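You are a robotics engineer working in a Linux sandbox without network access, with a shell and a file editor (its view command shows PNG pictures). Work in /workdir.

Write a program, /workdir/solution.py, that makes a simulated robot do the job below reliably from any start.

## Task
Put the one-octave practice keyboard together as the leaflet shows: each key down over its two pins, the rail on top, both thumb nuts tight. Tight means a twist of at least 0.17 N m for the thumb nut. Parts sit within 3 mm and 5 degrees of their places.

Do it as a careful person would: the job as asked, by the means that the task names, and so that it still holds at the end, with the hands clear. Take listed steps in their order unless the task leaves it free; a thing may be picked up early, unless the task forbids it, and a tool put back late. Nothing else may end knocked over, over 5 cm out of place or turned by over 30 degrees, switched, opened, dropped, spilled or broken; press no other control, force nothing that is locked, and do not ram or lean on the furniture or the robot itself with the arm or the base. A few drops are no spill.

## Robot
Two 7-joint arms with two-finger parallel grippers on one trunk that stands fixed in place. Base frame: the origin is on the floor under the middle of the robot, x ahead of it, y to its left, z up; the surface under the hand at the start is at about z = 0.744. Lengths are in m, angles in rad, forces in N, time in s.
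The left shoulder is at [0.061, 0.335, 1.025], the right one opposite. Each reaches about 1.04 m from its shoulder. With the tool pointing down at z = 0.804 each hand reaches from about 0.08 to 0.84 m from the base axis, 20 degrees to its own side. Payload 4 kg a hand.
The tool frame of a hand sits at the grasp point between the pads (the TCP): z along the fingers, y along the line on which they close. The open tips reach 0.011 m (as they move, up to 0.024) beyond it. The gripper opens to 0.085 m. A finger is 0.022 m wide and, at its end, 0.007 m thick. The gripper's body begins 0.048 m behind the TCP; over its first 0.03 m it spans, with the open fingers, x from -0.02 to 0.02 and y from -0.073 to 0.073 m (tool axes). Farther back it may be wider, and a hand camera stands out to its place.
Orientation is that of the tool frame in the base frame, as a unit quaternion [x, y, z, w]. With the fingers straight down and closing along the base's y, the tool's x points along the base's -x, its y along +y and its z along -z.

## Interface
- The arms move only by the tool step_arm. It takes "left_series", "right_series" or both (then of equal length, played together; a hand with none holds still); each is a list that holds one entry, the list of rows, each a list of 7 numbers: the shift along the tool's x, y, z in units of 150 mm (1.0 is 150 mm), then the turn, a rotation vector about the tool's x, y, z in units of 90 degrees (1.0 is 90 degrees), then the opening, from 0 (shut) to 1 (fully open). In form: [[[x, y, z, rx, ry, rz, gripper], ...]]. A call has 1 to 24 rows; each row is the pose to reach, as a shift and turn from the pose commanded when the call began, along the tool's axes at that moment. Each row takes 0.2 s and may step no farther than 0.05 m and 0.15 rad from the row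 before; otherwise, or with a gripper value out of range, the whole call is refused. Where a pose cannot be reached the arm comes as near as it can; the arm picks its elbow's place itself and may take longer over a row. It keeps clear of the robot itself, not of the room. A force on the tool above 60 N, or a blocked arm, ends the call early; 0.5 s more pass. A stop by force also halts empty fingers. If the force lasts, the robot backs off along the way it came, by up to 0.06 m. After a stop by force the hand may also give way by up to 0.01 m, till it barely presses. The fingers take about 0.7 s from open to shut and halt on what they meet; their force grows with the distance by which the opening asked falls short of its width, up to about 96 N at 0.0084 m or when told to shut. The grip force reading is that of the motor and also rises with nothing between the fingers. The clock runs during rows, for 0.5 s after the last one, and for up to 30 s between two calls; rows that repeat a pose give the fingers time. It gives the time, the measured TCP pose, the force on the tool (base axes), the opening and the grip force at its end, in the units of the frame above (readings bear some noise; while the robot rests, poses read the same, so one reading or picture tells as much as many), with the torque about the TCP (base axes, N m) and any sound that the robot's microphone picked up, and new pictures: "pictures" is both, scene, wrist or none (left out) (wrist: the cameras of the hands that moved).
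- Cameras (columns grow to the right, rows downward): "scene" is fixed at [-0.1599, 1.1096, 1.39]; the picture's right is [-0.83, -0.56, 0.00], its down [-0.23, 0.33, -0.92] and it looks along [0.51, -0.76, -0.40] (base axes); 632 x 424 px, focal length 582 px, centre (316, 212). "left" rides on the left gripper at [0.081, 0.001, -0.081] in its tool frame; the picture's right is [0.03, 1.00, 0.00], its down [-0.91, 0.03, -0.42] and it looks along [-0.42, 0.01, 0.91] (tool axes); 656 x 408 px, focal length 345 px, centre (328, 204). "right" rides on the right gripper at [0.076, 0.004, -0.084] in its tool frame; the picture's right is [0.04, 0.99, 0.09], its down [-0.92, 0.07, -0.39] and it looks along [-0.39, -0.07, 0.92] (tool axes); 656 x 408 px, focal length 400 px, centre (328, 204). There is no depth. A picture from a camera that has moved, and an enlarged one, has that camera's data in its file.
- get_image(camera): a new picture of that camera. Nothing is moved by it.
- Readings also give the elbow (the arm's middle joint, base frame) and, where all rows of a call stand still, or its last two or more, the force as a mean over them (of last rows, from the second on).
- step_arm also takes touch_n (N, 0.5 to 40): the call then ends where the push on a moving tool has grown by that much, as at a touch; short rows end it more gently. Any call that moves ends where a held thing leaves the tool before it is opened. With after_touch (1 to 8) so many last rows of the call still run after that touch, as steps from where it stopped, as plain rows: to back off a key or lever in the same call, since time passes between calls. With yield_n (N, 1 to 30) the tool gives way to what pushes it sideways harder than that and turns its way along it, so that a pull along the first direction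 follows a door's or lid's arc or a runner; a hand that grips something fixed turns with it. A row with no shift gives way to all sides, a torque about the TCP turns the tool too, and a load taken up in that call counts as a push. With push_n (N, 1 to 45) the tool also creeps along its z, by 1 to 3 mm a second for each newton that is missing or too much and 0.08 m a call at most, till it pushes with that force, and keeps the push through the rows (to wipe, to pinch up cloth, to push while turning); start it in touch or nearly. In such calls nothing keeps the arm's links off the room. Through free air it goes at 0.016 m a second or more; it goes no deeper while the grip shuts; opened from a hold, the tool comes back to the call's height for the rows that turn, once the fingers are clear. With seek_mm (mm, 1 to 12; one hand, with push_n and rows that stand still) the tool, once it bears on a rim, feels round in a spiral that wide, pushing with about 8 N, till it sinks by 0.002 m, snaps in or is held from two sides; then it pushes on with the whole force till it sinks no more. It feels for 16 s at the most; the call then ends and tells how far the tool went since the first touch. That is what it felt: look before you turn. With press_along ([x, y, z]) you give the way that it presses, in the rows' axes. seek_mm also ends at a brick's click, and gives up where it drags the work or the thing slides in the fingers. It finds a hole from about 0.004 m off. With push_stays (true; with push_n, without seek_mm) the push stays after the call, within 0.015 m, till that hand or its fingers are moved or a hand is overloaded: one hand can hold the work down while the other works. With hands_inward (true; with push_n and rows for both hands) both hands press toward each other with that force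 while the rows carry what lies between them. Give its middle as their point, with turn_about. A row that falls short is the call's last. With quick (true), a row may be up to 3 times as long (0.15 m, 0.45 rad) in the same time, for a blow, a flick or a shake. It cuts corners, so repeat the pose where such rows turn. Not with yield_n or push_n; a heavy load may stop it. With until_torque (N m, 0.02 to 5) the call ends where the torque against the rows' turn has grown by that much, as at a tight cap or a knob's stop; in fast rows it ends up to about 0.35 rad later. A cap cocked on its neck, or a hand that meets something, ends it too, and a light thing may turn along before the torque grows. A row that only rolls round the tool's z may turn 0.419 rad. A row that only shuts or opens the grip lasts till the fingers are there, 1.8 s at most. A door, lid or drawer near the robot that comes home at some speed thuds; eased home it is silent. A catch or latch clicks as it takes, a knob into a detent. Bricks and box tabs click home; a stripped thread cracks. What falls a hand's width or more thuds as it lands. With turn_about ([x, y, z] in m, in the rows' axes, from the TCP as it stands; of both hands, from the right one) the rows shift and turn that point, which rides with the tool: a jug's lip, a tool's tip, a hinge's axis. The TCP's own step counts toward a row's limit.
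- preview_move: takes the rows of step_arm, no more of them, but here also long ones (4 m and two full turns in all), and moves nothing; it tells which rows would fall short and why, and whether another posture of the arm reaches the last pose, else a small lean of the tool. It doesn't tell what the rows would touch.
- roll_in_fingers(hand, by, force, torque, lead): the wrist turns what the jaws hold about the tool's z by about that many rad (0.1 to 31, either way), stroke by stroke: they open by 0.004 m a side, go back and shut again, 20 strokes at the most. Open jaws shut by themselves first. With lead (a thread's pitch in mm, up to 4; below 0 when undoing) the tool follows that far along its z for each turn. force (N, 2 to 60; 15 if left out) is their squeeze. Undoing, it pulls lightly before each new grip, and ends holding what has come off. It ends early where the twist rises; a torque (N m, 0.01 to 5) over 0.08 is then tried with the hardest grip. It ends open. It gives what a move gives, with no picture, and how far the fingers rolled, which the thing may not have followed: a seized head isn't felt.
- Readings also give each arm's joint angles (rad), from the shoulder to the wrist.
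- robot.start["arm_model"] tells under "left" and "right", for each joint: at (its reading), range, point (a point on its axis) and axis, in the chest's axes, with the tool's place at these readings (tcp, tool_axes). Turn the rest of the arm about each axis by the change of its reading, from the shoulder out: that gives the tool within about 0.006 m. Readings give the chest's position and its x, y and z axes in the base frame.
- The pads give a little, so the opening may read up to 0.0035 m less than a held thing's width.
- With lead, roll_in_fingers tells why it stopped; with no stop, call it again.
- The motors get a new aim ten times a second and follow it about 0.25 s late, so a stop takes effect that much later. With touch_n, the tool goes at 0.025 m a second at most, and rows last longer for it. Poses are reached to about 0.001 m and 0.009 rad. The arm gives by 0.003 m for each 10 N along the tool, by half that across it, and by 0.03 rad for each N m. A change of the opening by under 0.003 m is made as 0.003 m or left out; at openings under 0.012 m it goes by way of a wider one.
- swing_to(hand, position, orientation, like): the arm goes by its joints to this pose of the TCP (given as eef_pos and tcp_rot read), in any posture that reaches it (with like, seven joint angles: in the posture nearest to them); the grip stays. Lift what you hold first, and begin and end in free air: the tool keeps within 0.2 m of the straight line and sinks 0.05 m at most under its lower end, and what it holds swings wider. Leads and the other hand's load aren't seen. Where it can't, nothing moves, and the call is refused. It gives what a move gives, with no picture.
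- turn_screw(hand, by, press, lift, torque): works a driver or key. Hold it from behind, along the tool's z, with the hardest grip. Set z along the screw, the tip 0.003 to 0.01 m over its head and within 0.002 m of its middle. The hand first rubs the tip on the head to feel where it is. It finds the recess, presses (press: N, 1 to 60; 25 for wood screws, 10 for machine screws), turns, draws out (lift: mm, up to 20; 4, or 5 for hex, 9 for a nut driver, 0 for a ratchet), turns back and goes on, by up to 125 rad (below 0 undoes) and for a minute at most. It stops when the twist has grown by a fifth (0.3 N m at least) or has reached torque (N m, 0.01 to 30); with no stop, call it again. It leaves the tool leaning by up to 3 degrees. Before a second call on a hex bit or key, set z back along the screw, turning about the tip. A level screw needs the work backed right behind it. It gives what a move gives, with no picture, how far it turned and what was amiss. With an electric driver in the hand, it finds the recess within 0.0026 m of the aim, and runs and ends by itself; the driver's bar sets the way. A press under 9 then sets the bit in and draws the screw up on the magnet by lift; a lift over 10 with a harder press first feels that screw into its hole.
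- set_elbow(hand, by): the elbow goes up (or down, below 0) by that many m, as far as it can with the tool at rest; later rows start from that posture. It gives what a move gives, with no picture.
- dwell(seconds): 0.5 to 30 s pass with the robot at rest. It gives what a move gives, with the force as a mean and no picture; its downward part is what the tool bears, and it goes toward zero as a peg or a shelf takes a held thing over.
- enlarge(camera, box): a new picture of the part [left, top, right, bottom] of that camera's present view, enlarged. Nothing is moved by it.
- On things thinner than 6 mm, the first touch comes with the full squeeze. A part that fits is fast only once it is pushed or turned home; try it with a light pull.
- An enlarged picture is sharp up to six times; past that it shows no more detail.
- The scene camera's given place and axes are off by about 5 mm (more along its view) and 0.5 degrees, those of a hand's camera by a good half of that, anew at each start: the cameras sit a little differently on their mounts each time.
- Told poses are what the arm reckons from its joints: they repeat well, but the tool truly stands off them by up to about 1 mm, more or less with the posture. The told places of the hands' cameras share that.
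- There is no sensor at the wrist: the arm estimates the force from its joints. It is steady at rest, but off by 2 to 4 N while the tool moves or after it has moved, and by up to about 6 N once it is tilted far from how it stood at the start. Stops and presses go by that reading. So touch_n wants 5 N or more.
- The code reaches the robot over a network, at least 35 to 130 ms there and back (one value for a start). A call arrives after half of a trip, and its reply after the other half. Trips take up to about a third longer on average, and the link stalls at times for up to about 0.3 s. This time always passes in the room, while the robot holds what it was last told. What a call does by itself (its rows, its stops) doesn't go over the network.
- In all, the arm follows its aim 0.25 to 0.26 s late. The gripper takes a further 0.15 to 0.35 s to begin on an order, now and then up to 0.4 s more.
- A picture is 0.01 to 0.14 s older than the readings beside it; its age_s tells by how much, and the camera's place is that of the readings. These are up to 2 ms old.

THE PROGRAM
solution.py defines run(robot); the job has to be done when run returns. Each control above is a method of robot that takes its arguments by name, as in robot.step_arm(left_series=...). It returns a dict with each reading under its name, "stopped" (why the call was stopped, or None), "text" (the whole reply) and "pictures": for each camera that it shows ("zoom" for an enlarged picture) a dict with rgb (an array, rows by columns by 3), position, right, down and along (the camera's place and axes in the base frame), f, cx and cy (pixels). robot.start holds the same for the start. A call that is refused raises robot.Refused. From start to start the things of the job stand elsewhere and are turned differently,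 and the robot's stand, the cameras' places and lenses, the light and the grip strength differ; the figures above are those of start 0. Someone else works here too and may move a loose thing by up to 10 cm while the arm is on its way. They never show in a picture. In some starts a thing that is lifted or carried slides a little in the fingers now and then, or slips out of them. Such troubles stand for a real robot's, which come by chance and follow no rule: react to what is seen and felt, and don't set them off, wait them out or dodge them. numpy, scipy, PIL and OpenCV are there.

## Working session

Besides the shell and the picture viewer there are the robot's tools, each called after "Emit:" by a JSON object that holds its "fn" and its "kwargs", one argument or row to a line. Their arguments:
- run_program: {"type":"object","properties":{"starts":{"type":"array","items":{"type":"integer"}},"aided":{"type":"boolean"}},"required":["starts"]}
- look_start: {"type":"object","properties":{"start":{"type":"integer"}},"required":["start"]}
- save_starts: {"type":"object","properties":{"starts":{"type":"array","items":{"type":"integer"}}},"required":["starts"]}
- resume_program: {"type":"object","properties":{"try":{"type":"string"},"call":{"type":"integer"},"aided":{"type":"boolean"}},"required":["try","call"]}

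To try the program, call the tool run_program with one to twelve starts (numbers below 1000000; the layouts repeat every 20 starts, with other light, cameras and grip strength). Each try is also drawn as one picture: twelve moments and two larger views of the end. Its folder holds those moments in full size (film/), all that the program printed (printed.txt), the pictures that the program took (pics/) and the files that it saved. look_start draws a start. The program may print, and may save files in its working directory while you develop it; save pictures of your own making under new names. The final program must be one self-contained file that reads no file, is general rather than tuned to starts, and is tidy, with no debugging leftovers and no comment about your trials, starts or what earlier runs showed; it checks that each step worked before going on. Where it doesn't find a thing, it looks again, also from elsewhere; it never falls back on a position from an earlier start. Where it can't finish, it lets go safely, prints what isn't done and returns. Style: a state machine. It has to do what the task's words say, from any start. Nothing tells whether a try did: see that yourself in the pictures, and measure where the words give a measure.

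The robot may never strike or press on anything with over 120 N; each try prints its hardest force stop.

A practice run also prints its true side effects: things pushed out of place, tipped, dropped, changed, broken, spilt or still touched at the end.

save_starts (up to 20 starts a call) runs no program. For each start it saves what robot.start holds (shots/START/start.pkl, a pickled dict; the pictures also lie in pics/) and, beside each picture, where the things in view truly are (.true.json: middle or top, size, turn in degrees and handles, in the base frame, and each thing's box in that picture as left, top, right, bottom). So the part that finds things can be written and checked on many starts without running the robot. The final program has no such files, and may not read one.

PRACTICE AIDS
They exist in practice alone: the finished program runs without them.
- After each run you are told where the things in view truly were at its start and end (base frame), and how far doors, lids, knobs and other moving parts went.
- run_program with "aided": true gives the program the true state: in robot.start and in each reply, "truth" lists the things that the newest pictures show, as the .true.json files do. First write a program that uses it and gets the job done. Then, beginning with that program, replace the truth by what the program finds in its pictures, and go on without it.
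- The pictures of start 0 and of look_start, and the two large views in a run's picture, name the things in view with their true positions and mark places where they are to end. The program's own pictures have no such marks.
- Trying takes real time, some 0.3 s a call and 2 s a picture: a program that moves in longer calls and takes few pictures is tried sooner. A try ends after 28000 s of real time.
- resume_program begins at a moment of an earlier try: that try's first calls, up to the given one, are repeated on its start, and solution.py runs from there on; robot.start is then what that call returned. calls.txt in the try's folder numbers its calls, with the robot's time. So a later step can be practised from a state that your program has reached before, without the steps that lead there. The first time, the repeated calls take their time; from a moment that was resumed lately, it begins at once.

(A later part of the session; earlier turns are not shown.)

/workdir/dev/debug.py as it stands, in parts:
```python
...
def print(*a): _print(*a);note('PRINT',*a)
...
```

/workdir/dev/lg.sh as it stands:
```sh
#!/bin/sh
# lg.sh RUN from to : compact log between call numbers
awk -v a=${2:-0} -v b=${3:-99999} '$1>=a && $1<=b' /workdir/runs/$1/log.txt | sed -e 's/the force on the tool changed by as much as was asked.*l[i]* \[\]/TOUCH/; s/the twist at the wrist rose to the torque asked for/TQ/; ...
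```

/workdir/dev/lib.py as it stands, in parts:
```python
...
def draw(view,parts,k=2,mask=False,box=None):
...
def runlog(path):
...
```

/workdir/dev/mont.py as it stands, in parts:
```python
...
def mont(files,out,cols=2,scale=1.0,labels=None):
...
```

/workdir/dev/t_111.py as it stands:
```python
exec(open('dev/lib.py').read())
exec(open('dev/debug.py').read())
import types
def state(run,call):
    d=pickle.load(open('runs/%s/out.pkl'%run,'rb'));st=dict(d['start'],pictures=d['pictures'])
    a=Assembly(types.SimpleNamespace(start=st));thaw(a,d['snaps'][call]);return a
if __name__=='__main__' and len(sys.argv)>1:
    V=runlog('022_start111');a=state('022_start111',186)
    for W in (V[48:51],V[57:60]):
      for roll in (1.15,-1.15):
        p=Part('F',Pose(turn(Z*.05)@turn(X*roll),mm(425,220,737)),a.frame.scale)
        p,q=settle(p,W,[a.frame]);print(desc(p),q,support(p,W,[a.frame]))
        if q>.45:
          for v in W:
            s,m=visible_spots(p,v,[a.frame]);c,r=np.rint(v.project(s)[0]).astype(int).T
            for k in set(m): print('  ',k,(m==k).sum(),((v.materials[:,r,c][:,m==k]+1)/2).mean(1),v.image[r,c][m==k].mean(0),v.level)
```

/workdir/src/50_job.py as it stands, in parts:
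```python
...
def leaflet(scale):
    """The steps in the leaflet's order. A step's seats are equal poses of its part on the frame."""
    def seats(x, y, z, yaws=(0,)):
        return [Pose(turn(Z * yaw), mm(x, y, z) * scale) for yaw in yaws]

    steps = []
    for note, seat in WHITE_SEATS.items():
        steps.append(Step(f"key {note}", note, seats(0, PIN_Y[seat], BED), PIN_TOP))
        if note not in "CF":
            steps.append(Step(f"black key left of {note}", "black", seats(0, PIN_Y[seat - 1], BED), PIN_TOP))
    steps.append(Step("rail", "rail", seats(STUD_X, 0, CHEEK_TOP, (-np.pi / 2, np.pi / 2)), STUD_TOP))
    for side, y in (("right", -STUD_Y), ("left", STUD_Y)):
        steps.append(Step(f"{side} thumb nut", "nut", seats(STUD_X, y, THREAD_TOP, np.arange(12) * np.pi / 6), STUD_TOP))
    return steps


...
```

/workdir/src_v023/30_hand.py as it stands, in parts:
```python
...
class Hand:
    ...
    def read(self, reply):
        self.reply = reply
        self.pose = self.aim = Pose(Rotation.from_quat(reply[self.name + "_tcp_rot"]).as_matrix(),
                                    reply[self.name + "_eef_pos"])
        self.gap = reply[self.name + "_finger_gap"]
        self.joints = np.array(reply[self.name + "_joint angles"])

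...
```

Emit:
{"fn": "run_program", "kwargs": {
  "starts": [1,3,4,7,9,10,15,19],
  "aided": true
}}

```text
start 1: the program ran to its end; ended at 2179 s after 926 calls; force stops 0; side effects: none; picture: runs/025_start1/film.png
truly, at the start (base frame, m): keyboard frame middle [0.529, 0.072, 0.782], turned -86.0 degrees; white key middle [0.486, 0.508, 0.774], turned -84.0 degrees; white key middle [0.504, 0.463, 0.774], turned 92.0 degrees; white key middle [0.495, 0.419, 0.774], turned -84.0 degrees; white key middle [0.531, 0.227, 0.774], turned -85.0 degrees; white key middle [0.502, 0.381, 0.774], turned 94.0 degrees; white key middle [0.508, 0.284, 0.774], turned -84.0 degrees; white key middle [0.515, 0.336, 0.774], turned 90.0 degrees; black key middle [0.578, -0.082, 0.774], turned 72.0 degrees; black key middle [0.547, -0.131, 0.775], turned 86.0 degrees; black key middle [0.547, -0.179, 0.775], turned 93.0 degrees; black key middle [0.549, -0.221, 0.775], turned 93.0 degrees; black key middle [0.552, -0.273, 0.775], turned -88.0 degrees; key rail middle [0.549, -0.328, 0.768], turned 16.0 degrees; thumb nut middle [0.648, -0.365, 0.761], turned 61.0 degrees; thumb nut middle [0.584, -0.401, 0.753], turned 165.0 degrees
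truly, at the end (base frame, m): keyboard frame middle [0.529, 0.072, 0.782], turned -86.0 degrees; white key middle [0.527, 0.142, 0.784], turned -86.0 degrees; white key middle [0.529, 0.118, 0.784], turned -86.0 degrees; white key middle [0.531, 0.096, 0.784], turned -85.0 degrees; white key middle [0.533, 0.073, 0.784], turned -86.0 degrees; white key middle [0.534, 0.05, 0.784], turned -85.0 degrees; white key middle [0.536, 0.027, 0.784], turned -85.0 degrees; white key middle [0.538, 0.004, 0.784], turned -85.0 degrees; black key middle [0.553, 0.106, 0.785], turned -85.0 degrees; black key middle [0.551, 0.134, 0.785], turned -86.0 degrees; black key middle [0.558, 0.04, 0.785], turned -86.0 degrees; black key middle [0.56, 0.014, 0.785], turned -85.0 degrees; black key middle [0.556, 0.066, 0.785], turned -85.0 degrees; key rail middle [0.526, 0.073, 0.798], turned 94.0 degrees; thumb nut middle [0.52, 0.164, 0.814], turned 170.0 degrees; thumb nut middle [0.534, -0.02, 0.814], turned -64.0 degrees
key D, TAKE: the part slipped out of the fingers
rail, CHOOSE: the part is not to be found
DONE 15 pics 258 real 4627 cpu 252

start 3: the program ran to its end; ended at 3271 s after 1225 calls; force stops 0; side effects: none; picture: runs/025_start3/film.png
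truly, at the start (base frame, m): keyboard frame middle [0.43, 0.097, 0.771], turned -94.0 degrees; white key middle [0.532, 0.56, 0.748], turned -94.0 degrees; white key middle [0.443, 0.44, 0.763], turned -89.0 degrees; white key middle [0.447, 0.241, 0.763], turned 97.0 degrees; white key middle [0.454, 0.289, 0.763], turned -90.0 degrees; white key middle [0.439, 0.482, 0.763], turned 95.0 degrees; white key middle [0.454, 0.376, 0.763], turned 90.0 degrees; white key middle [0.454, 0.332, 0.763], turned 90.0 degrees; black key middle [0.456, -0.087, 0.764], turned 95.0 degrees; black key middle [0.46, -0.129, 0.764], turned 95.0 degrees; black key middle [0.457, -0.257, 0.764], turned -80.0 degrees; black key middle [0.466, -0.212, 0.764], turned 95.0 degrees; black key middle [0.441, -0.313, 0.761], turned 112.0 degrees; key rail middle [0.369, -0.182, 0.759], turned 2.0 degrees; thumb nut middle [0.377, -0.391, 0.743], turned 78.0 degrees; thumb nut middle [0.539, -0.339, 0.75], turned -99.0 degrees
truly, at the end (base frame, m): keyboard frame middle [0.43, 0.097, 0.771], turned -94.0 degrees; white key middle [0.435, 0.097, 0.773], turned -94.0 degrees; white key middle [0.427, 0.097, 0.792], turned -4.0 degrees; white key middle [0.507, 0.373, 0.763], turned 91.0 degrees; white key middle [0.507, 0.315, 0.763], turned 88.0 degrees; black key middle [0.457, -0.093, 0.764], turned 91.0 degrees; black key middle [0.436, -0.001, 0.785], turned 86.0 degrees; black key middle [0.441, -0.313, 0.761], turned 112.0 degrees; key rail middle [0.369, -0.182, 0.759], turned 2.0 degrees; thumb nut middle [0.539, -0.339, 0.75], turned -99.0 degrees; orange t-shirt middle [0.527, -0.594, 0.771], its own corners (two of the hem, then the upper outer ends) [[0.482, -0.598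, 0.739], [0.522, -0.606, 0.737], [0.572, -0.667, 0.737], [0.51, -0.491, 0.737]], the middle of its top edge [0.581, -0.581, 0.742], 20% lying open; white key board middle [0.507, 0.371, 0.743], turned -89.0 degrees; yellow napkin middle [0.665, 0.717, 0.751], its own corners [[0.551, 0.766, 0.74], [0.584, 0.678, 0.736], [0.719, 0.619, 0.739], [0.699, 0.774, 0.74]], 33% lying open
key D, CHOOSE: there is no way to grip the part
key D, CHOOSE: there is no way to grip the part
key D, CHOOSE: there is no way to grip the part
key D, TAKE: the arm does not get there
key D, TAKE: the part slipped out of the fingers
key G, TAKE: the fingers did not close on the part
key G, TAKE: the fingers did not close on the part
key G, TAKE: the fingers did not close on the part
key G, CHOOSE: the part is not to be found
GIVE UP
DONE 6 pics 429 real 3622 cpu 1227

start 4: the program ran to its end; ended at 2890 s after 1317 calls; force stops 0; side effects: none; picture: runs/025_start4/film.png
truly, at the start (base frame, m): keyboard frame middle [0.482, 0.016, 0.768], turned -96.0 degrees; white key middle [0.509, 0.274, 0.76], turned -97.0 degrees; white key middle [0.502, 0.446, 0.76], turned 87.0 degrees; white key middle [0.459, 0.152, 0.745], turned -96.0 degrees; white key middle [0.508, 0.358, 0.76], turned -96.0 degrees; white key middle [0.495, 0.227, 0.76], turned -96.0 degrees; white key middle [0.513, 0.401, 0.76], turned -96.0 degrees; white key middle [0.492, 0.323, 0.76], turned 84.0 degrees; black key middle [0.465, -0.361, 0.761], turned 100.0 degrees; black key middle [0.477, -0.181, 0.761], turned 91.0 degrees; black key middle [0.405, -0.23, 0.76], turned 89.0 degrees; black key middle [0.47, -0.267, 0.761], turned 85.0 degrees; black key middle [0.473, -0.32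, 0.761], turned 92.0 degrees; key rail middle [0.409, -0.136, 0.755], turned -169.0 degrees; thumb nut middle [0.664, -0.364, 0.74], turned 77.0 degrees; thumb nut middle [0.57, -0.399, 0.747], turned 175.0 degrees
truly, at the end (base frame, m): keyboard frame middle [0.479, 0.016, 0.768], turned -96.0 degrees; white key middle [0.491, 0.083, 0.77], turned -97.0 degrees; white key middle [0.488, 0.06, 0.77], turned -96.0 degrees; white key middle [0.485, 0.038, 0.77], turned -96.0 degrees; white key middle [0.483, 0.016, 0.77], turned -96.0 degrees; white key middle [0.48, -0.006, 0.77], turned -96.0 degrees; white key middle [0.502, 0.406, 0.76], turned -97.0 degrees; white key middle [0.492, 0.323, 0.76], turned 84.0 degrees; black key middle [0.499, -0.096, 0.773], turned 22.0 degrees; black key middle [0.504, 0.006, 0.771], turned -96.0 degrees; black key middle [0.405, -0.23, 0.76], turned 89.0 degrees; black key middle [0.511, 0.071, 0.771], turned -96.0 degrees; black key middle [0.508, 0.044, 0.771], turned -96.0 degrees; key rail middle [0.409, -0.136, 0.755], turned -169.0 degrees; thumb nut middle [0.664, -0.364, 0.74], turned 77.0 degrees; thumb nut middle [0.57, -0.399, 0.747], turned 175.0 degrees
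key D, CHOOSE: there is no way to grip the part
key A, SEAT: the part does not show in the fingers
key A, SEAT: the part does not show in the fingers
key A, SEAT: the part does not show in the fingers
key A, SEAT: the part does not show in the fingers
GIVE UP
DONE 8 pics 445 real 3099 cpu 777

start 7: the program ran to its end; ended at 590 s after 249 calls; force stops 0; side effects: none; picture: runs/025_start7/film.png
truly, at the start (base frame, m): keyboard frame middle [0.531, 0.087, 0.769], turned -94.0 degrees; white key middle [0.587, 0.577, 0.746], turned 93.0 degrees; white key middle [0.552, 0.282, 0.761], turned -103.0 degrees; white key middle [0.564, 0.363, 0.761], turned 81.0 degrees; white key middle [0.58, 0.455, 0.761], turned 78.0 degrees; white key middle [0.557, 0.319, 0.761], turned -102.0 degrees; white key middle [0.543, 0.233, 0.761], turned 73.0 degrees; white key middle [0.571, 0.406, 0.761], turned 84.0 degrees; black key middle [0.508, -0.082, 0.762], turned -102.0 degrees; black key middle [0.502, -0.134, 0.762], turned 80.0 degrees; black key middle [0.475, -0.167, 0.762], turned 84.0 degrees; black key middle [0.468, -0.202, 0.762], turned 80.0 degrees; black key middle [0.443, -0.284, 0.762], turned 69.0 degrees; key rail middle [0.474, -0.246, 0.757], turned 168.0 degrees; thumb nut middle [0.431, -0.39, 0.741], turned -150.0 degrees; black key board middle [0.46, -0.203, 0.741], turned -102.0 degrees
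truly, at the end (base frame, m): keyboard frame middle [0.531, 0.087, 0.769], turned -94.0 degrees; white key middle [0.541, 0.154, 0.771], turned -94.0 degrees; white key middle [0.538, 0.132, 0.771], turned -94.0 degrees; white key middle [0.537, 0.109, 0.771], turned -94.0 degrees; white key middle [0.52, 0.2, 0.759], turned -172.0 degrees; white key middle [0.557, 0.319, 0.761], turned -102.0 degrees; white key middle [0.54, 0.222, 0.759], turned 74.0 degrees; white key middle [0.571, 0.406, 0.761], turned 84.0 degrees; black key middle [0.508, -0.082, 0.762], turned -102.0 degrees; black key middle [0.561, 0.143, 0.772], turned -94.0 degrees; black key middle [0.475, -0.167, 0.762], turned 84.0 degrees; black key middle [0.56, 0.116, 0.772], turned -94.0 degrees; black key middle [0.443, -0.284, 0.762], turned 69.0 degrees; key rail middle [0.474, -0.246, 0.757], turned 168.0 degrees; thumb nut middle [0.375, -0.45, 0.741], turned -3.0 degrees; thumb nut middle [0.431, -0.39, 0.741], turned -150.0 degrees
key F, CHOOSE: there is no way to grip the part
key F, CHOOSE: there is no way to grip the part
key F, CHOOSE: there is no way to grip the part
key F, CHOOSE: there is no way to grip the part
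key F, CHOOSE: there is no way to grip the part
key F, CHOOSE: there is no way to grip the part
key F, CHOOSE: there is no way to grip the part
GIVE UP
DONE 5 pics 74 real 753 cpu 194

start 9: the program crashed; ended at 735 s after 376 calls; force stops 0; side effects: keys sharp3 was dropped, not set down; picture: runs/025_start9/film.png
truly, at the start (base frame, m): keyboard frame middle [0.586, 0.049, 0.783], turned -74.0 degrees; white key middle [0.586, 0.223, 0.775], turned -67.0 degrees; white key middle [0.507, 0.387, 0.775], turned -67.0 degrees; white key middle [0.527, 0.355, 0.775], turned 114.0 degrees; white key middle [0.563, 0.258, 0.775], turned -75.0 degrees; white key middle [0.559, 0.301, 0.775], turned 102.0 degrees; white key middle [0.498, 0.43, 0.775], turned 108.0 degrees; white key middle [0.487, 0.479, 0.775], turned -72.0 degrees; black key middle [0.635, -0.322, 0.776], turned -85.0 degrees; black key middle [0.638, -0.155, 0.776], turned 102.0 degrees; black key middle [0.621, -0.205, 0.776], turned -91.0 degrees; black key middle [0.661, -0.243, 0.776], turned -84.0 degrees; black key middle [0.661, -0.282, 0.776], turned 94.0 degrees; key rail middle [0.589, -0.132, 0.771], turned -165.0 degrees; thumb nut middle [0.629, -0.477, 0.755], turned 169.0 degrees; thumb nut middle [0.724, -0.36, 0.762], turned -39.0 degrees
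truly, at the end (base frame, m): keyboard frame middle [0.586, 0.049, 0.783], turned -74.0 degrees; white key middle [0.571, 0.116, 0.785], turned -74.0 degrees; white key middle [0.577, 0.094, 0.785], turned -74.0 degrees; white key middle [0.583, 0.071, 0.785], turned -74.0 degrees; white key middle [0.59, 0.05, 0.785], turned -74.0 degrees; white key middle [0.596, 0.028, 0.785], turned -73.0 degrees; white key middle [0.498, 0.43, 0.775], turned 108.0 degrees; white key middle [0.487, 0.479, 0.775], turned -72.0 degrees; black key middle [0.602, 0.087, 0.786], turned -74.0 degrees; black key middle [0.638, -0.157, 0.776], turned 100.0 degrees; black key middle [0.595, 0.113, 0.786], turned -74.0 degrees; black key middle [0.64, -0.137, 0.776], turned -76.0 degrees; black key middle [0.628, -0.22, 0.789], turned -155.0 degrees; key rail middle [0.589, -0.131, 0.771], turned -165.0 degrees; black key board middle [0.624, -0.254, 0.755], turned -81.0 degrees; white key board middle [0.533, 0.347, 0.755], turned -67.0 degrees
Traceback (most recent call last):
  File "solution.py", line 1725, in run
    if HOOK: state=HOOK(a,state)
                   ~~~~^^^^^^^^^
  File "solution.py", line 1746, in HOOK
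    a.travel(hand,Pose(P[-1].R,(hand.aim.p+P[-1].p)/2),a.load());P=hand.path([P[-1]],.01)
    ~~~~~~~~^^^^^^^^^^^^^^^^^^^^^^^^^^^^^^^^^^^^^^^^^^^^^^^^^^^^
  File "solution.py", line 1219, in travel
    self.cross(hand, goal, load)
    ~~~~~~~~~~^^^^^^^^^^^^^^^^^^
  File "solution.py", line 1215, in cross
    hand.go(*(pose for pose in (first, *detour, last) if pose not in (start, end)), end)
    ~~~~~~~^^^^^^^^^^^^^^^^^^^^^^^^^^^^^^^^^^^^^^^^^^^^^^^^^^^^^^^^^^^^^^^^^^^^^^^^^^^^^
  File "solution.py", line 860, in go
    if np.abs(goal.minus(self.aim)).max() < 1e-4 or self.move(goal, stride=stride):
                                                    ~~~~~~~~~^^^^^^^^^^^^^^^^^^^^^
  File "solution.py", line 855, in move
    return all(self.play(poses[k:k + 24], **options) for k in range(0, len(poses), 24))
  File "solution.py", line 855, in <genexpr>
    return all(self.play(poses[k:k + 24], **options) for k in range(0, len(poses), 24))
               ~~~~~~~~~^^^^^^^^^^^^^^^^^^^^^^^^^^^^
  File "solution.py", line 1677, in f
    b=dict(s.__dict__);r=old(s,*a,**k);after(s,r,b,*a,**k);return r
                         ~~~^^^^^^^^^^
  File "solution.py", line 830, in play
    raise Slip("the part slipped out of the fingers")
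<run_path>.Slip: the part slipped out of the fingers

start 10: the program ran to its end; ended at 686 s after 307 calls; force stops 0; side effects: keys f is still touched; picture: runs/025_start10/film.png
truly, at the start (base frame, m): keyboard frame middle [0.452, 0.147, 0.777], turned -84.0 degrees; white key middle [0.421, 0.588, 0.753], turned -84.0 degrees; white key middle [0.41, 0.412, 0.769], turned 98.0 degrees; white key middle [0.4, 0.283, 0.769], turned -84.0 degrees; white key middle [0.38, 0.469, 0.769], turned 96.0 degrees; white key middle [0.366, 0.52, 0.769], turned 108.0 degrees; white key middle [0.395, 0.332, 0.769], turned 96.0 degrees; white key middle [0.391, 0.371, 0.769], turned -84.0 degrees; black key middle [0.522, -0.04, 0.77], turned -84.0 degrees; black key middle [0.527, -0.252, 0.77], turned 93.0 degrees; black key middle [0.52, -0.115, 0.77], turned 94.0 degrees; black key middle [0.524, -0.181, 0.77], turned 94.0 degrees; black key middle [0.542, -0.221, 0.77], turned 93.0 degrees; key rail middle [0.502, -0.08, 0.765], turned -180.0 degrees; thumb nut middle [0.681, -0.17, 0.748], turned -100.0 degrees; thumb nut middle [0.615, -0.293, 0.756], turned -60.0 degrees
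truly, at the end (base frame, m): keyboard frame middle [0.452, 0.147, 0.777], turned -83.0 degrees; white key middle [0.449, 0.215, 0.779], turned -84.0 degrees; white key middle [0.451, 0.192, 0.779], turned -83.0 degrees; white key middle [0.454, 0.17, 0.779], turned -84.0 degrees; white key middle [0.394, 0.19, 0.83], turned -116.0 degrees; white key middle [0.366, 0.521, 0.769], turned 108.0 degrees; white key middle [0.395, 0.332, 0.769], turned 96.0 degrees; white key middle [0.391, 0.372, 0.769], turned -84.0 degrees; black key middle [0.472, 0.208, 0.78], turned -83.0 degrees; black key middle [0.527, -0.252, 0.77], turned 93.0 degrees; black key middle [0.475, 0.182, 0.78], turned -84.0 degrees; black key middle [0.524, -0.181, 0.77], turned 94.0 degrees; black key middle [0.542, -0.221, 0.77], turned 93.0 degrees; key rail middle [0.502, -0.08, 0.765], turned -180.0 degrees; white key board middle [0.386, 0.416, 0.749], turned -84.0 degrees; yellow napkin middle [0.558, 0.792, 0.757], its own corners [[0.437, 0.818, 0.745], [0.486, 0.738, 0.741], [0.63, 0.706, 0.744], [0.581, 0.854, 0.745]], 33% lying open
key F, TAKE: the fingers did not close on the part
key F, HAND_OVER: the part is no longer where it was
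key F, SET_DOWN: the arm does not get there
key F, SET_DOWN: the arm does not get there
key F, SET_DOWN: the arm does not get there
key F, SET_DOWN: the arm does not get there
key F, SET_DOWN: the arm does not get there
GIVE UP
DONE 5 pics 63 real 785 cpu 116

start 15: the program ran to its end; ended at 271 s after 111 calls; force stops 0; side effects: none; picture: runs/025_start15/film.png
truly, at the start (base frame, m): keyboard frame middle [0.621, 0.076, 0.767], turned -105.0 degrees; white key middle [0.674, 0.421, 0.759], turned 78.0 degrees; white key middle [0.627, 0.229, 0.759], turned 78.0 degrees; white key middle [0.619, 0.274, 0.759], turned 81.0 degrees; white key middle [0.674, 0.453, 0.759], turned -100.0 degrees; white key middle [0.689, 0.508, 0.759], turned 81.0 degrees; white key middle [0.644, 0.372, 0.759], turned 80.0 degrees; white key middle [0.649, 0.326, 0.759], turned 75.0 degrees; black key middle [0.604, -0.131, 0.76], turned 69.0 degrees; black key middle [0.508, -0.318, 0.76], turned 70.0 degrees; black key middle [0.572, -0.212, 0.76], turned 69.0 degrees; black key middle [0.568, -0.251, 0.76], turned 65.0 degrees; black key middle [0.526, -0.282, 0.76], turned 69.0 degrees; key rail middle [0.593, -0.157, 0.755], turned 157.0 degrees; thumb nut middle [0.715, -0.092, 0.738], turned -98.0 degrees; thumb nut middle [0.519, -0.39, 0.746], turned -72.0 degrees
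truly, at the end (base frame, m): keyboard frame middle [0.62, 0.076, 0.767], turned -105.0 degrees; white key middle [0.733, 0.171, 0.741], turned -15.0 degrees; white key middle [0.627, 0.231, 0.759], turned 76.0 degrees; white key middle [0.62, 0.274, 0.759], turned 81.0 degrees; white key middle [0.675, 0.453, 0.759], turned -100.0 degrees; white key middle [0.689, 0.508, 0.759], turned 81.0 degrees; white key middle [0.644, 0.372, 0.759], turned 80.0 degrees; white key middle [0.649, 0.326, 0.759], turned 75.0 degrees; black key middle [0.604, -0.131, 0.76], turned 69.0 degrees; black key middle [0.508, -0.318, 0.76], turned 70.0 degrees; black key middle [0.572, -0.212, 0.76], turned 69.0 degrees; black key middle [0.568, -0.251, 0.76], turned 65.0 degrees; black key middle [0.526, -0.282, 0.76], turned 69.0 degrees; key rail middle [0.593, -0.157, 0.755], turned 157.0 degrees; thumb nut middle [0.519, -0.39, 0.746], turned -72.0 degrees; white key board middle [0.656, 0.364, 0.738], turned -102.0 degrees
key C, CHOOSE: there is no way to grip the part
key C, CHOOSE: there is no way to grip the part
key C, CHOOSE: there is no way to grip the part
key C, CHOOSE: there is no way to grip the part
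key C, CHOOSE: there is no way to grip the part
key C, CHOOSE: there is no way to grip the part
GIVE UP
DONE 0 pics 39 real 308 cpu 70

start 19: the program ran to its end; ended at 1849 s after 840 calls; force stops 0; side effects: keys f is still touched; picture: runs/025_start19/film.png
truly, at the start (base frame, m): keyboard frame middle [0.459, -0.062, 0.768], turned -93.0 degrees; white key middle [0.471, 0.251, 0.76], turned -95.0 degrees; white key middle [0.453, 0.149, 0.76], turned -101.0 degrees; white key middle [0.453, 0.116, 0.76], turned -98.0 degrees; white key middle [0.477, 0.297, 0.76], turned -98.0 degrees; white key middle [0.465, 0.206, 0.76], turned 82.0 degrees; white key middle [0.483, 0.342, 0.76], turned -98.0 degrees; white key middle [0.566, 0.381, 0.76], turned -109.0 degrees; black key middle [0.453, -0.215, 0.761], turned -94.0 degrees; black key middle [0.459, -0.26, 0.761], turned 90.0 degrees; black key middle [0.428, -0.3, 0.761], turned 80.0 degrees; black key middle [0.439, -0.35, 0.761], turned 88.0 degrees; black key middle [0.453, -0.384, 0.761], turned 91.0 degrees; key rail middle [0.422, -0.427, 0.756], turned 178.0 degrees; thumb nut middle [0.325, -0.547, 0.739], turned -103.0 degrees; thumb nut middle [0.533, -0.475, 0.746], turned -4.0 degrees
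truly, at the end (base frame, m): keyboard frame middle [0.459, -0.062, 0.768], turned -93.0 degrees; white key middle [0.467, 0.008, 0.77], turned -93.0 degrees; white key middle [0.466, -0.016, 0.77], turned -93.0 degrees; white key middle [0.464, -0.039, 0.769], turned -94.0 degrees; white key middle [0.463, -0.063, 0.811], turned -93.0 degrees; white key middle [0.465, 0.207, 0.76], turned 84.0 degrees; white key middle [0.483, 0.342, 0.76], turned -98.0 degrees; white key middle [0.566, 0.381, 0.76], turned -109.0 degrees; black key middle [0.478, -0.104, 0.791], turned 65.0 degrees; black key middle [0.486, -0.074, 0.784], turned 72.0 degrees; black key middle [0.49, -0.003, 0.771], turned -94.0 degrees; black key middle [0.439, -0.35, 0.761], turned 88.0 degrees; black key middle [0.488, -0.031, 0.771], turned -93.0 degrees; key rail middle [0.422, -0.427, 0.756], turned 178.0 degrees; thumb nut middle [0.325, -0.547, 0.739], turned -103.0 degrees; thumb nut middle [0.533, -0.475, 0.746], turned -4.0 degrees
key D, TAKE: the part is no longer where it was
key D, TAKE: the part slipped out of the fingers
key D, TAKE: the part is no longer where it was
key D, TAKE: the part is no longer where it was
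key D, TAKE: the part is no longer where it was
key F, SEAT: the part does not go down
key F, SEAT: something is in the way above the frame
key F, SEAT: something is in the way above the frame
key F, SEAT: something is in the way above the frame
GIVE UP
DONE 5 pics 263 real 2091 cpu 575
```

```bash
cd /workdir; for s in 1 3 4 7 9 10 15 19; do echo "== $s"; awk '/DROP/{if(d)print d,n; d=$0;n=-1} /SETBACK/{n++} END{print d,n}' runs/025_start$s/log.txt | sed 's/  */ /g; s/DROP//; s/black key left of/b/' | cut -d' ' -f2,4- | tr '\n' ';'; echo; done
```

```text
== 1
57  key C 0.96 [ 34.87 83.1 125.19] -1;103  key D 0.61 [ 15.63 110.49 125.17] 0;205  key E 0.90 [ 34.3 47.95 124.05] -1;324  b G 0.97 [ 31.93 -18.02 123.59] -1;417  b A 0.89 [ 31.35 -43.18 124.14] -1;485  key B 0.23 [ -2.75 53.55 124.72] -1;565  rail 0.91 [-23.74 -34.03 124.39] 0;812  right thumb nut 0.37 [ 31.41 -311.15 123.07] -1;877  left thumb nut 0.72 [ 15.24 -9.22 124.74] -1;
== 3
62  key C 0.48 [ 69.13 277.36 124.36] -1;116  key D 0.23 [ 22.99 269.98 124.43] 5;255  b D 0.24 [ 23.98 -77.31 124.1 ] -1;440  key E 0.92 [ 35.64 18.28 124.17] -1;613  key F 0.46 [ 53. 99.54 124.77] -1;702  key G 0.87 [ 31.23 -1.02 125.07] 3;
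== 4
83  key C 0.85 [ 33.82 100.33 124.63] 1;192  key D 0.66 [ 12.61 108.02 124.11] 2;326  key E 0.49 [ 94.69 80.49 125.44] -1;390  b E 0.54 [ 21.5 -62.97 124.58] -1;571  key F 0.43 [ 28.75 191.52 123.95] 8;
== 7
135  key E 0.58 [ 16.99 71.91 123.99] -1;207  key F 0.45 [ 12.66 101.61 124.54] 6;
== 9
60  key C 0.23 [ 67.47 152.1 124.33] -1;115  key D 0.73 [ 39.17 125.08 125.45] -1;159  b D 0.30 [ 5.77 -197.81 124.03] -1;228  b E 0.70 [ 7.98 -84.49 124.96] -1;292  key F 0.34 [ 54.83 132.87 123.85] -1;
== 10
183  key F 0.18 [-20.52 128.41 124.15] 6;
== 15
60  key C 0.76 [ 21.58 99.1 124.75] 6;
== 19
57  key C 0.16 [ 27.06 267.21 124.27] -1;110  key D 0.42 [ 21.6 133.96 124.26] 5;272  b D 0.57 [ 21.61 13.82 124.72] -1;499  b E 0.50 [ 22.97 -54.65 124.65] -1;679  key F 0.36 [ 30.98 231.12 123.96] 6;
```

```bash
cd /workdir && cat dev/show.py dev/crop.py; dev/lg.sh 025_start15 50 85 260 | grep -v "frame pic"| tail -14; dev/lg.sh 025_start7 180 225 260 | grep -v "frame pic" | tail -14; python - <<'E'
exec(open('dev/t_111.py').read())
ims=[]
for r,i in(('025_start15',-2),('025_start7',-2)):
    V=runlog(r);ims.append(draw(V[i],V[-1].parts,1))
mont(ims,'pics/a.png',2,1)
E
```

```text
exec(open('/workdir/dev/lib.py').read())
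V=runlog(sys.argv[1])
if len(sys.argv)==2: print([(i,v.tag) for i,v in enumerate(V)])
else:
    I=[int(a) for a in sys.argv[4:]];k=float(sys.argv[3])
    mont([draw(V[i],V[i].parts,k) for i in I],'/workdir/pics/a.png',int(sys.argv[2]),labels=['%d %s'%(i,V[i].tag) for i in I])
exec(open('/workdir/dev/lib.py').read())
# crop.py cols scale halfsize RUN:idx ...   crops round the last marked non-frame part (o suffix = overlay)
cols,k,h=int(sys.argv[1]),float(sys.argv[2]),int(sys.argv[3]);C={};ims=[];L=[]
for a in sys.argv[4:]:
    r,i=a.split(':');o=i.endswith('o');i=int(i.rstrip('o'))
    if r not in C:C[r]=runlog(r)
    v=C[r][i];P=[p for p in v.parts if p.name!='frame']
    u=v.project(P[-1].pose.p if P else v.tool(Z*.03))[0];u=np.clip(u,h,[656-h,408-h]).astype(int)
    ims.append(draw(v,v.parts if o else [],k,box=[u[0]-h,u[1]-h,u[0]+h,u[1]+h]));L.append(a+' '+v.tag)
mont(ims,'/workdir/pics/a.png',cols,labels=L)
 66 164.3 CHOOSE key C [-0.17 0.51 -0.44 1.03 -0.02] [-0.82 0.39 -0.47 1.49 0.36]
 66 164.3 PRINT key C, CHOOSE: there is no way to grip the part
 66 164.3 SETBACK
 66 164.3 RECOVER key C
 66 164.3 SURVEY key C
 72 179.4 seated pic 23 C [ 0.38 0.26 24.23] [ -0.26 0.15 -19.24] 0.30 col 0.12
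 72 179.4 scan pic 23 [0.66 0.18 0.74] new gone hints
 72 179.4 CHOOSE key C [-0.27 0.45 -0.49 0.99 0.01] [-0.82 0.39 -0.47 1.49 0.36]
 72 179.4 DRAG key C
 75 193.4 step_arm stopped in row 6 (left hand): TOUCH [[0.5884, 0.2083, 0.7738]]
 77 199.9 SHORT left [0.69 0.18 0.77] [-0.89 -0.07 -6.9 0. 0. -1.24] [0.222, 1.065, -0.01, 1.016, 0.009, 1.061, -1.569]
 77 199.9 SETBACK
 77 199.9 RECOVER key C
 78 201.2 SURVEY key C
 219 439.0 seated pic 58 F [0.3 1.02 0.35] [ 0.3 0.95 -0.06] 0.39 col 0.13
 219 439.0 scan pic 58 [0.54 0.19 0.76] new gone hints black(560 145 790 h-4 t13 q0.42)
 219 439.0 CHOOSE key F [-0.14 0.14 -0.29 0.88 -0.12] [-0.72 0.38 -0.31 1.49 0.42]
 219 439.0 PRINT key F, CHOOSE: there is no way to grip the part
 219 439.0 SETBACK
 219 439.0 RECOVER key F
 219 439.0 SURVEY key F
 225 468.0 seated pic 61 F [0.1 0.66 2.16] [ 0.09 0.62 -1.21] 0.39 col 0.12
 225 468.0 scan pic 61 [0.54 0.19 0.76] new gone hints F(537 188 754 h-4 t87 q0.59) black(559 147 807 h-4 t5 q0.43)
 225 468.0 CHOOSE key F [-0.15 0.14 -0.41 0.89 -0.25] [-0.72 0.38 -0.31 1.49 0.42]
 225 468.0 PRINT key F, CHOOSE: there is no way to grip the part
 225 468.0 SETBACK
 225 468.0 RECOVER key F
 225 468.0 SURVEY key F
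```

View /workdir/pics/a.png

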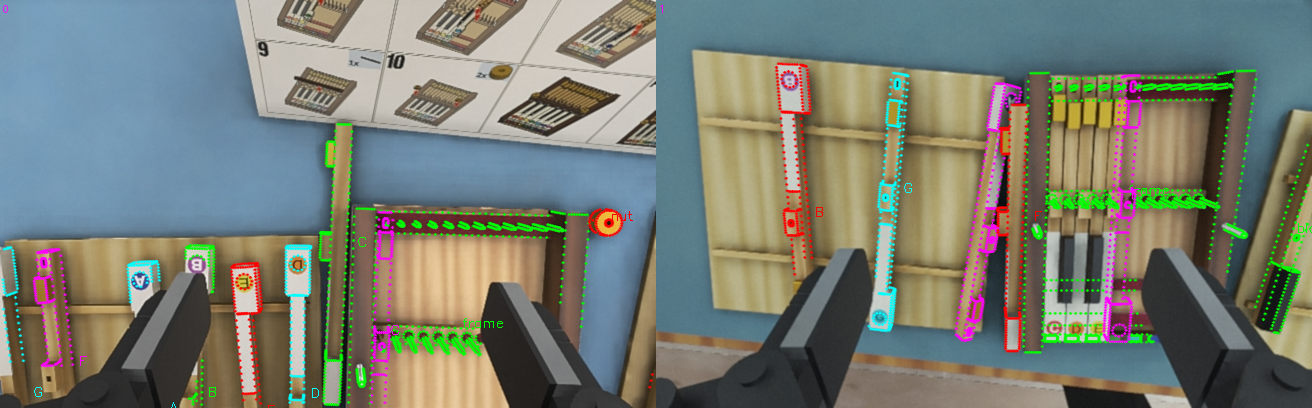

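```bash
cd /workdir; cat runs/0{16,20,21,22,24,25}_*/printed.txt | grep "slipped" | sed 's/.*, \([A-Z_]*\):.*/\1/' | sort | uniq -c; cat > dev/lq.sh <<'E'
#!/bin/sh
/workdir/dev/lg.sh $1 $2 $3 ${4:-190} | grep -vE "frame pic|SETBACK|RECOVER|SURVEY|CHOOSE [kbrl]|TAKE [kbrl]|seated pic.* 0\.[0-4][0-9] col|head pan" | cut -d' ' -f2,4-
E
chmod +x dev/lq.sh; dev/lq.sh 025_start10 183 270 230; echo; dev/lq.sh 025_start3 702 790 | cut -c1-150
```

```text
      1     raise Slip("the part slipped out of the fingers")
      1 <run_path>.Slip: the part slipped out of the fingers
      5 SEAT
      1 SET_DOWN
     11 TAKE
183 DROP key F 0.18 [-20.52 128.41 124.15]
189 scan pic 50 [0.44 0.28 0.87] new gone hints F(406 272 760 h8 t81 q0.62) rail(502 -81 758 h1 t2 q0.88)
196 scan pic 53 [ 0.5 -0.08 0.77] new gone hints F(482 157 810 h7 t177 q0.53)
196 plan F(406 268 754 h7 t57 q0.75) left cost 4.92 x -121 rot [0. 0. 0.] slant 0.40 open 33.3 
202 refine [ -0.75 -0.14 0.26 -11.31 -0.92 0.43] 0.82
202 close pic 55 F(405 267 754 h7 t56 q0.00) sup 0.80 col 1.00
205 squeeze pic 55 21.5 0.0241 31.9 [-0.3, -0.1, -0.4]
206 PRINT key F, TAKE: the fingers did not close on the part
216 set_elbow [] [[0.3805, 0.5115, 1.079]]
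217 swing_to [] [[0.3805, 0.511, 1.079]]
222 scan pic 58 [0.41 0.27 0.75] new gone hints F(470 182 819 h6 t108 q0.46)
222 plan F(405 268 754 h7 t59 q0.71) right cost 3.14 x -132 rot [-1.57 0. 0. ] slant 0.40 open 30.9 THEN F(364 -7 888 h180 t45 q0.00) left cost 0.00 x 35 rot [0. 0. 0.] slant 0.00 open 28.0 
229 refine [-0.46 0.17 1.74 -4.57 -4.82 -0.4 ] 0.78
229 close pic 60 F(405 268 755 h7 t59 q0.00) sup 0.72 col 1.00
232 squeeze pic 60 15.1 0.0167 25.0 [-0.6, 1.3, 2.2]
234 HAND_OVER key F [-0.27 0.36 0.38 1.49 0.64] [ 1.12 1.02 -0.36 1.47 -1.27]
238 grip pic 61 [ -0.84 5.67 -0.99 -0.99 -2.33 -19.88] 0.76
242 refine [ 0.02 0.4 -0.48 18.82 4.07 -0.85] 0.76
243 PRINT key F, HAND_OVER: the part is no longer where it was
245 SET_DOWN key F [-0.27 0.36 0.36 1.48 0.63] [-0.51 1.28 -1.53 0.73 2.03]
248 SHORT right [0.27 0.26 0.87] [ 56.94 -51.53 2.28 -15.35 -10.53 250.57] [1.302, 1.337, 0.421, 0.19, -0.021, 2.051, -0.747]
249 SHORT right [0.27 0.26 0.87] [ 53.74 -50.63 2.38 -15.01 -8.81 241.57] [1.302, 1.346, 0.421, 0.166, -0.026, 2.068, -0.759]
250 SHORT right [0.33 0.21 1.08] [ -0.3 -2.6 -187.4 6.39 -2.45 9.45] [1.311, 1.3, 0.422, 0.213, -0.016, 2.058, -0.742]
254 set_elbow [] [[0.377, -0.5109, 1.0788]]
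255 swing_to [] [[0.3771, -0.511, 1.0789]]
258 SHORT right [0.27 0.26 0.87] [ 10.54 -54.83 12.78 35.46 1.33 -10.07] [1.26, 1.265, -0.061, 0.297, 0.257, 2.051, -1.117]
259 SHORT right [0.27 0.26 0.87] [ 9.74 -46.93 12.98 54.53 0.71 -1.57] [1.279, 1.278, 0.061, 0.255, 0.147, 2.058, -1.089]
259 PRINT key F, SET_DOWN: the arm does not get there
259 SET_DOWN key F [-0.27 0.36 0.36 1.48 0.63] [ 1.28 1.28 0.06 2.06 -1.09]
260 SHORT right [0.27 0.26 0.87] [ 9.24 -46.23 11.88 55.14 -9.97 -2.73] [1.304, 1.271, 0.236, 0.272, -0.002, 2.044, -1.068]
261 SHORT right [0.27 0.26 0.87] [ 7.84 -45.53 11.58 57.08 -9.86 -2.72] [1.306, 1.272, 0.234, 0.271, -0.002, 2.046, -1.072]
262 SHORT right [0.28 0.21 1.08] [ 0.5 -1.6 -188.6 -0.11 1.94 -0.48] [1.304, 1.26, 0.234, 0.274, 0.0, 2.053, -1.068]
266 set_elbow [] [[0.3788, -0.5104, 1.0786]]
267 swing_to [] [[0.3792, -0.5097, 1.0787]]
270 SHORT right [0.27 0.26 0.87] [ 12.44 -55.03 13.18 38.12 -2.39 -9.1 ] [1.267, 1.258, 0.002, 0.309, 0.204, 2.04, -1.105]

702 DROP key G 0.87 [ 31.23 -1.02 125.07]
708 scan pic 224 [0.48 0.09 0.86] new gone hints black(433 15 777 h-46 t100 q0.56)
715 scan pic 227 [0.42 0.01 0.78] new gone hints black(448 -313 748 h-159 t3 q0.59)
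722 set_elbow [] [[0.3779, -0.5107, 1.0798]]
723 swing_to [] [[0.3782, -0.5103, 1.0795]]
728 scan pic 230 [ 0.45 -0.31 0.76] new gone hints black(445 23 774 h-56 t114 q0.60)
734 scan pic 233 [0.43 0.02 0.77] new gone hints black(436 17 774 h-48 t95 q0.47)
740 scan pic 236 [0.42 0.01 0.77] new gone hints black(453 127 775 h-6 t17 q0.48)
747 scan pic 239 [0.43 0.1 0.74] new gone hints
753 scan pic 242 [0.58 0.09 0.74] new gone hints black(429 18 782 h-43 t102 q0.55)
759 scan pic 245 [0.28 0.11 0.74] new gone hints black(427 10 787 h-49 t7 q0.45)
766 scan pic 248 [ 0.42 -0.1 0.74] new gone hints black(440 18 781 h-51 t105 q0.47)
773 scan pic 251 [0.44 0.29 0.74] new gone hints black(454 125 792 h-3 t81 q0.55)
780 scan pic 254 [ 0.26 -0.19 0.74] new gone hints
787 scan pic 257 [0.3 0.4 0.74] new gone hints
```

```bash
cd /workdir; dev/lq.sh 025_start3 255 1300 | grep -E "DROP|plan|PRINT|squeeze|seated|DRAG" | cut -c1-170; python - <<'E'
exec(open('dev/t_111.py').read())
ims=[]
V=runlog('025_start3');ims+=[draw(V[i],[],1) for i in (223,238)]
V=runlog('025_start19');print([(i,v.tag) for i,v in enumerate(V)][-14:]);ims+=[draw(V[i],[],1) for i in [k for k,v in enumerate(V) if v.tag.startswith('SURVEY')][-2:-1]]
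V=runlog('025_start4');ims+=[draw(V[i],[],1) for i in [k for k,v in enumerate(V) if v.tag.startswith('SEAT key A')][:1]]
mont(ims,'pics/a.png',2,1)
E
```

```text
255 DROP black key left of D 0.24 [ 23.98 -77.31 124.1 ]
318 seated pic 90 black [0.75 0.82 0.45] [-0.75 -0.62 -0.07] 0.58 col 0.29
393 plan black(465 -128 751 h-175 t1 q0.81) right cost 0.01 x 35 rot [0. 0. 0.] slant 0.00 open 22.9 
403 squeeze pic 125 11.9 0.012 52.7 [-1.4, -1.2, -0.1]
420 seated pic 129 black [0.02 0.19 0.66] [-0.01 0.02 0.05] 0.78 col 1.00
420 plan E(485 238 752 h-173 t1 q0.78) left cost 0.00 x 35 rot [0. 0. 0.] slant 0.00 open 22.9 
431 squeeze pic 131 11.9 0.012 51.5 [1.1, 0.1, -0.4]
440 DROP key E 0.92 [ 35.64 18.28 124.17]
446 seated pic 134 E [0.46 0.45 0.37] [0.46 0.35 0.01] 0.79 col 1.00
453 seated pic 137 E [0.55 0.15 0.88] [0.55 0.1 0.87] 0.84 col 1.00
465 seated pic 143 E [0.6 0.34 0.66] [0.6 0.3 0.46] 0.84 col 1.00
471 seated pic 146 E [0.64 0.18 0.84] [0.64 0.14 0.71] 0.80 col 1.00
478 seated pic 149 E [0.43 0.51 0.67] [0.43 0.31 0.18] 0.76 col 1.00
484 seated pic 152 E [0.5 0.36 0.62] [0.5 0.22 0.33] 0.74 col 1.00
490 seated pic 155 E [0.61 0.62 0.95] [0.61 0.57 0.82] 0.81 col 1.00
497 seated pic 158 E [0.63 0.67 1.39] [0.63 0.43 0.97] 0.67 col 1.00
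504 seated pic 161 E [0.67 0.41 1. ] [0.66 0.23 0.76] 0.84 col 1.00
574 plan black(451 -258 751 h10 t0 q0.84) right cost 0.00 x 35 rot [0. 0. 0.] slant 0.00 open 22.9 
582 squeeze pic 193 11.9 0.0116 56.5 [-0.5, -0.1, -1.5]
596 seated pic 197 black [0.25 0.56 0.66] [-0.25 0.18 -0.09] 0.79 col 1.00
596 plan F(525 287 751 h-0 t1 q0.83) left cost 1.21 x 21 rot [0. 0. 0.] slant 0.20 open 25.3 
606 squeeze pic 199 11.9 0.012 80.0 [0.2, -0.4, 0.1]
613 DROP key F 0.46 [ 53. 99.54 124.77]
638 plan F(487 195 744 h-4 t79 q0.76) left cost 2.56 x 108 rot [1.57 0. 0. ] slant 0.00 open 25.9 THEN F(462 5 880 h180 t45 q0.00) right cost 0.00 x 35 rot [0. 0. 0.] sla
648 squeeze pic 213 14.9 0.0152 59.7 [2.1, -0.8, 0.7]
664 squeeze pic 215 11.9 0.0116 50.2 [0.4, 0.2, -0.5]
683 seated pic 219 F [0.66 0.31 0.86] [-0.66 0.09 0.43] 0.89 col 1.00
683 plan G(474 474 751 h-174 t1 q0.83) left cost 0.00 x 35 rot [0. 0. 0.] slant 0.00 open 22.9 
693 squeeze pic 221 11.9 0.0116 80.0 [2.0, 0.1, -0.7]
702 DROP key G 0.87 [ 31.23 -1.02 125.07]
801 plan G(446 97 799 h2 t91 q0.80) left cost 0.04 x -62 rot [-1.57 0. 0. ] slant 0.00 open 25.9 THEN G(404 5 881 h0 t45 q0.00) right cost 0.00 x 35 rot [0. 0. 0.] slant 
809 squeeze pic 265 14.9 0.0084 0.1 [3.5, -0.1, -1.1]
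810 PRINT key G, TAKE: the fingers did not close on the part
910 plan G(445 98 799 h2 t90 q0.76) left cost 0.11 x -55 rot [-1.57 0. 0. ] slant 0.00 open 25.9 THEN G(400 5 881 h0 t45 q0.00) right cost 0.00 x 35 rot [0. 0. 0.] slant 
918 squeeze pic 306 14.9 0.0076 0.5 [2.5, 0.3, 1.2]
919 PRINT key G, TAKE: the fingers did not close on the part
[(249, 'SEAT key F'), (250, 'SURVEY key F'), (251, 'SURVEY key F'), (252, 'SURVEY key F'), (253, 'TAKE key F'), (254, 'TAKE key F'), (255, 'SEAT key F'), (256, 'SURVEY key F'), (257, 'SURVEY key F'), (258, 'SURVEY key F'), (259, 'TAKE key F'), (260, 'TAKE key F'), (261, 'SEAT key F'), (262, 'SEAT key F')]
```

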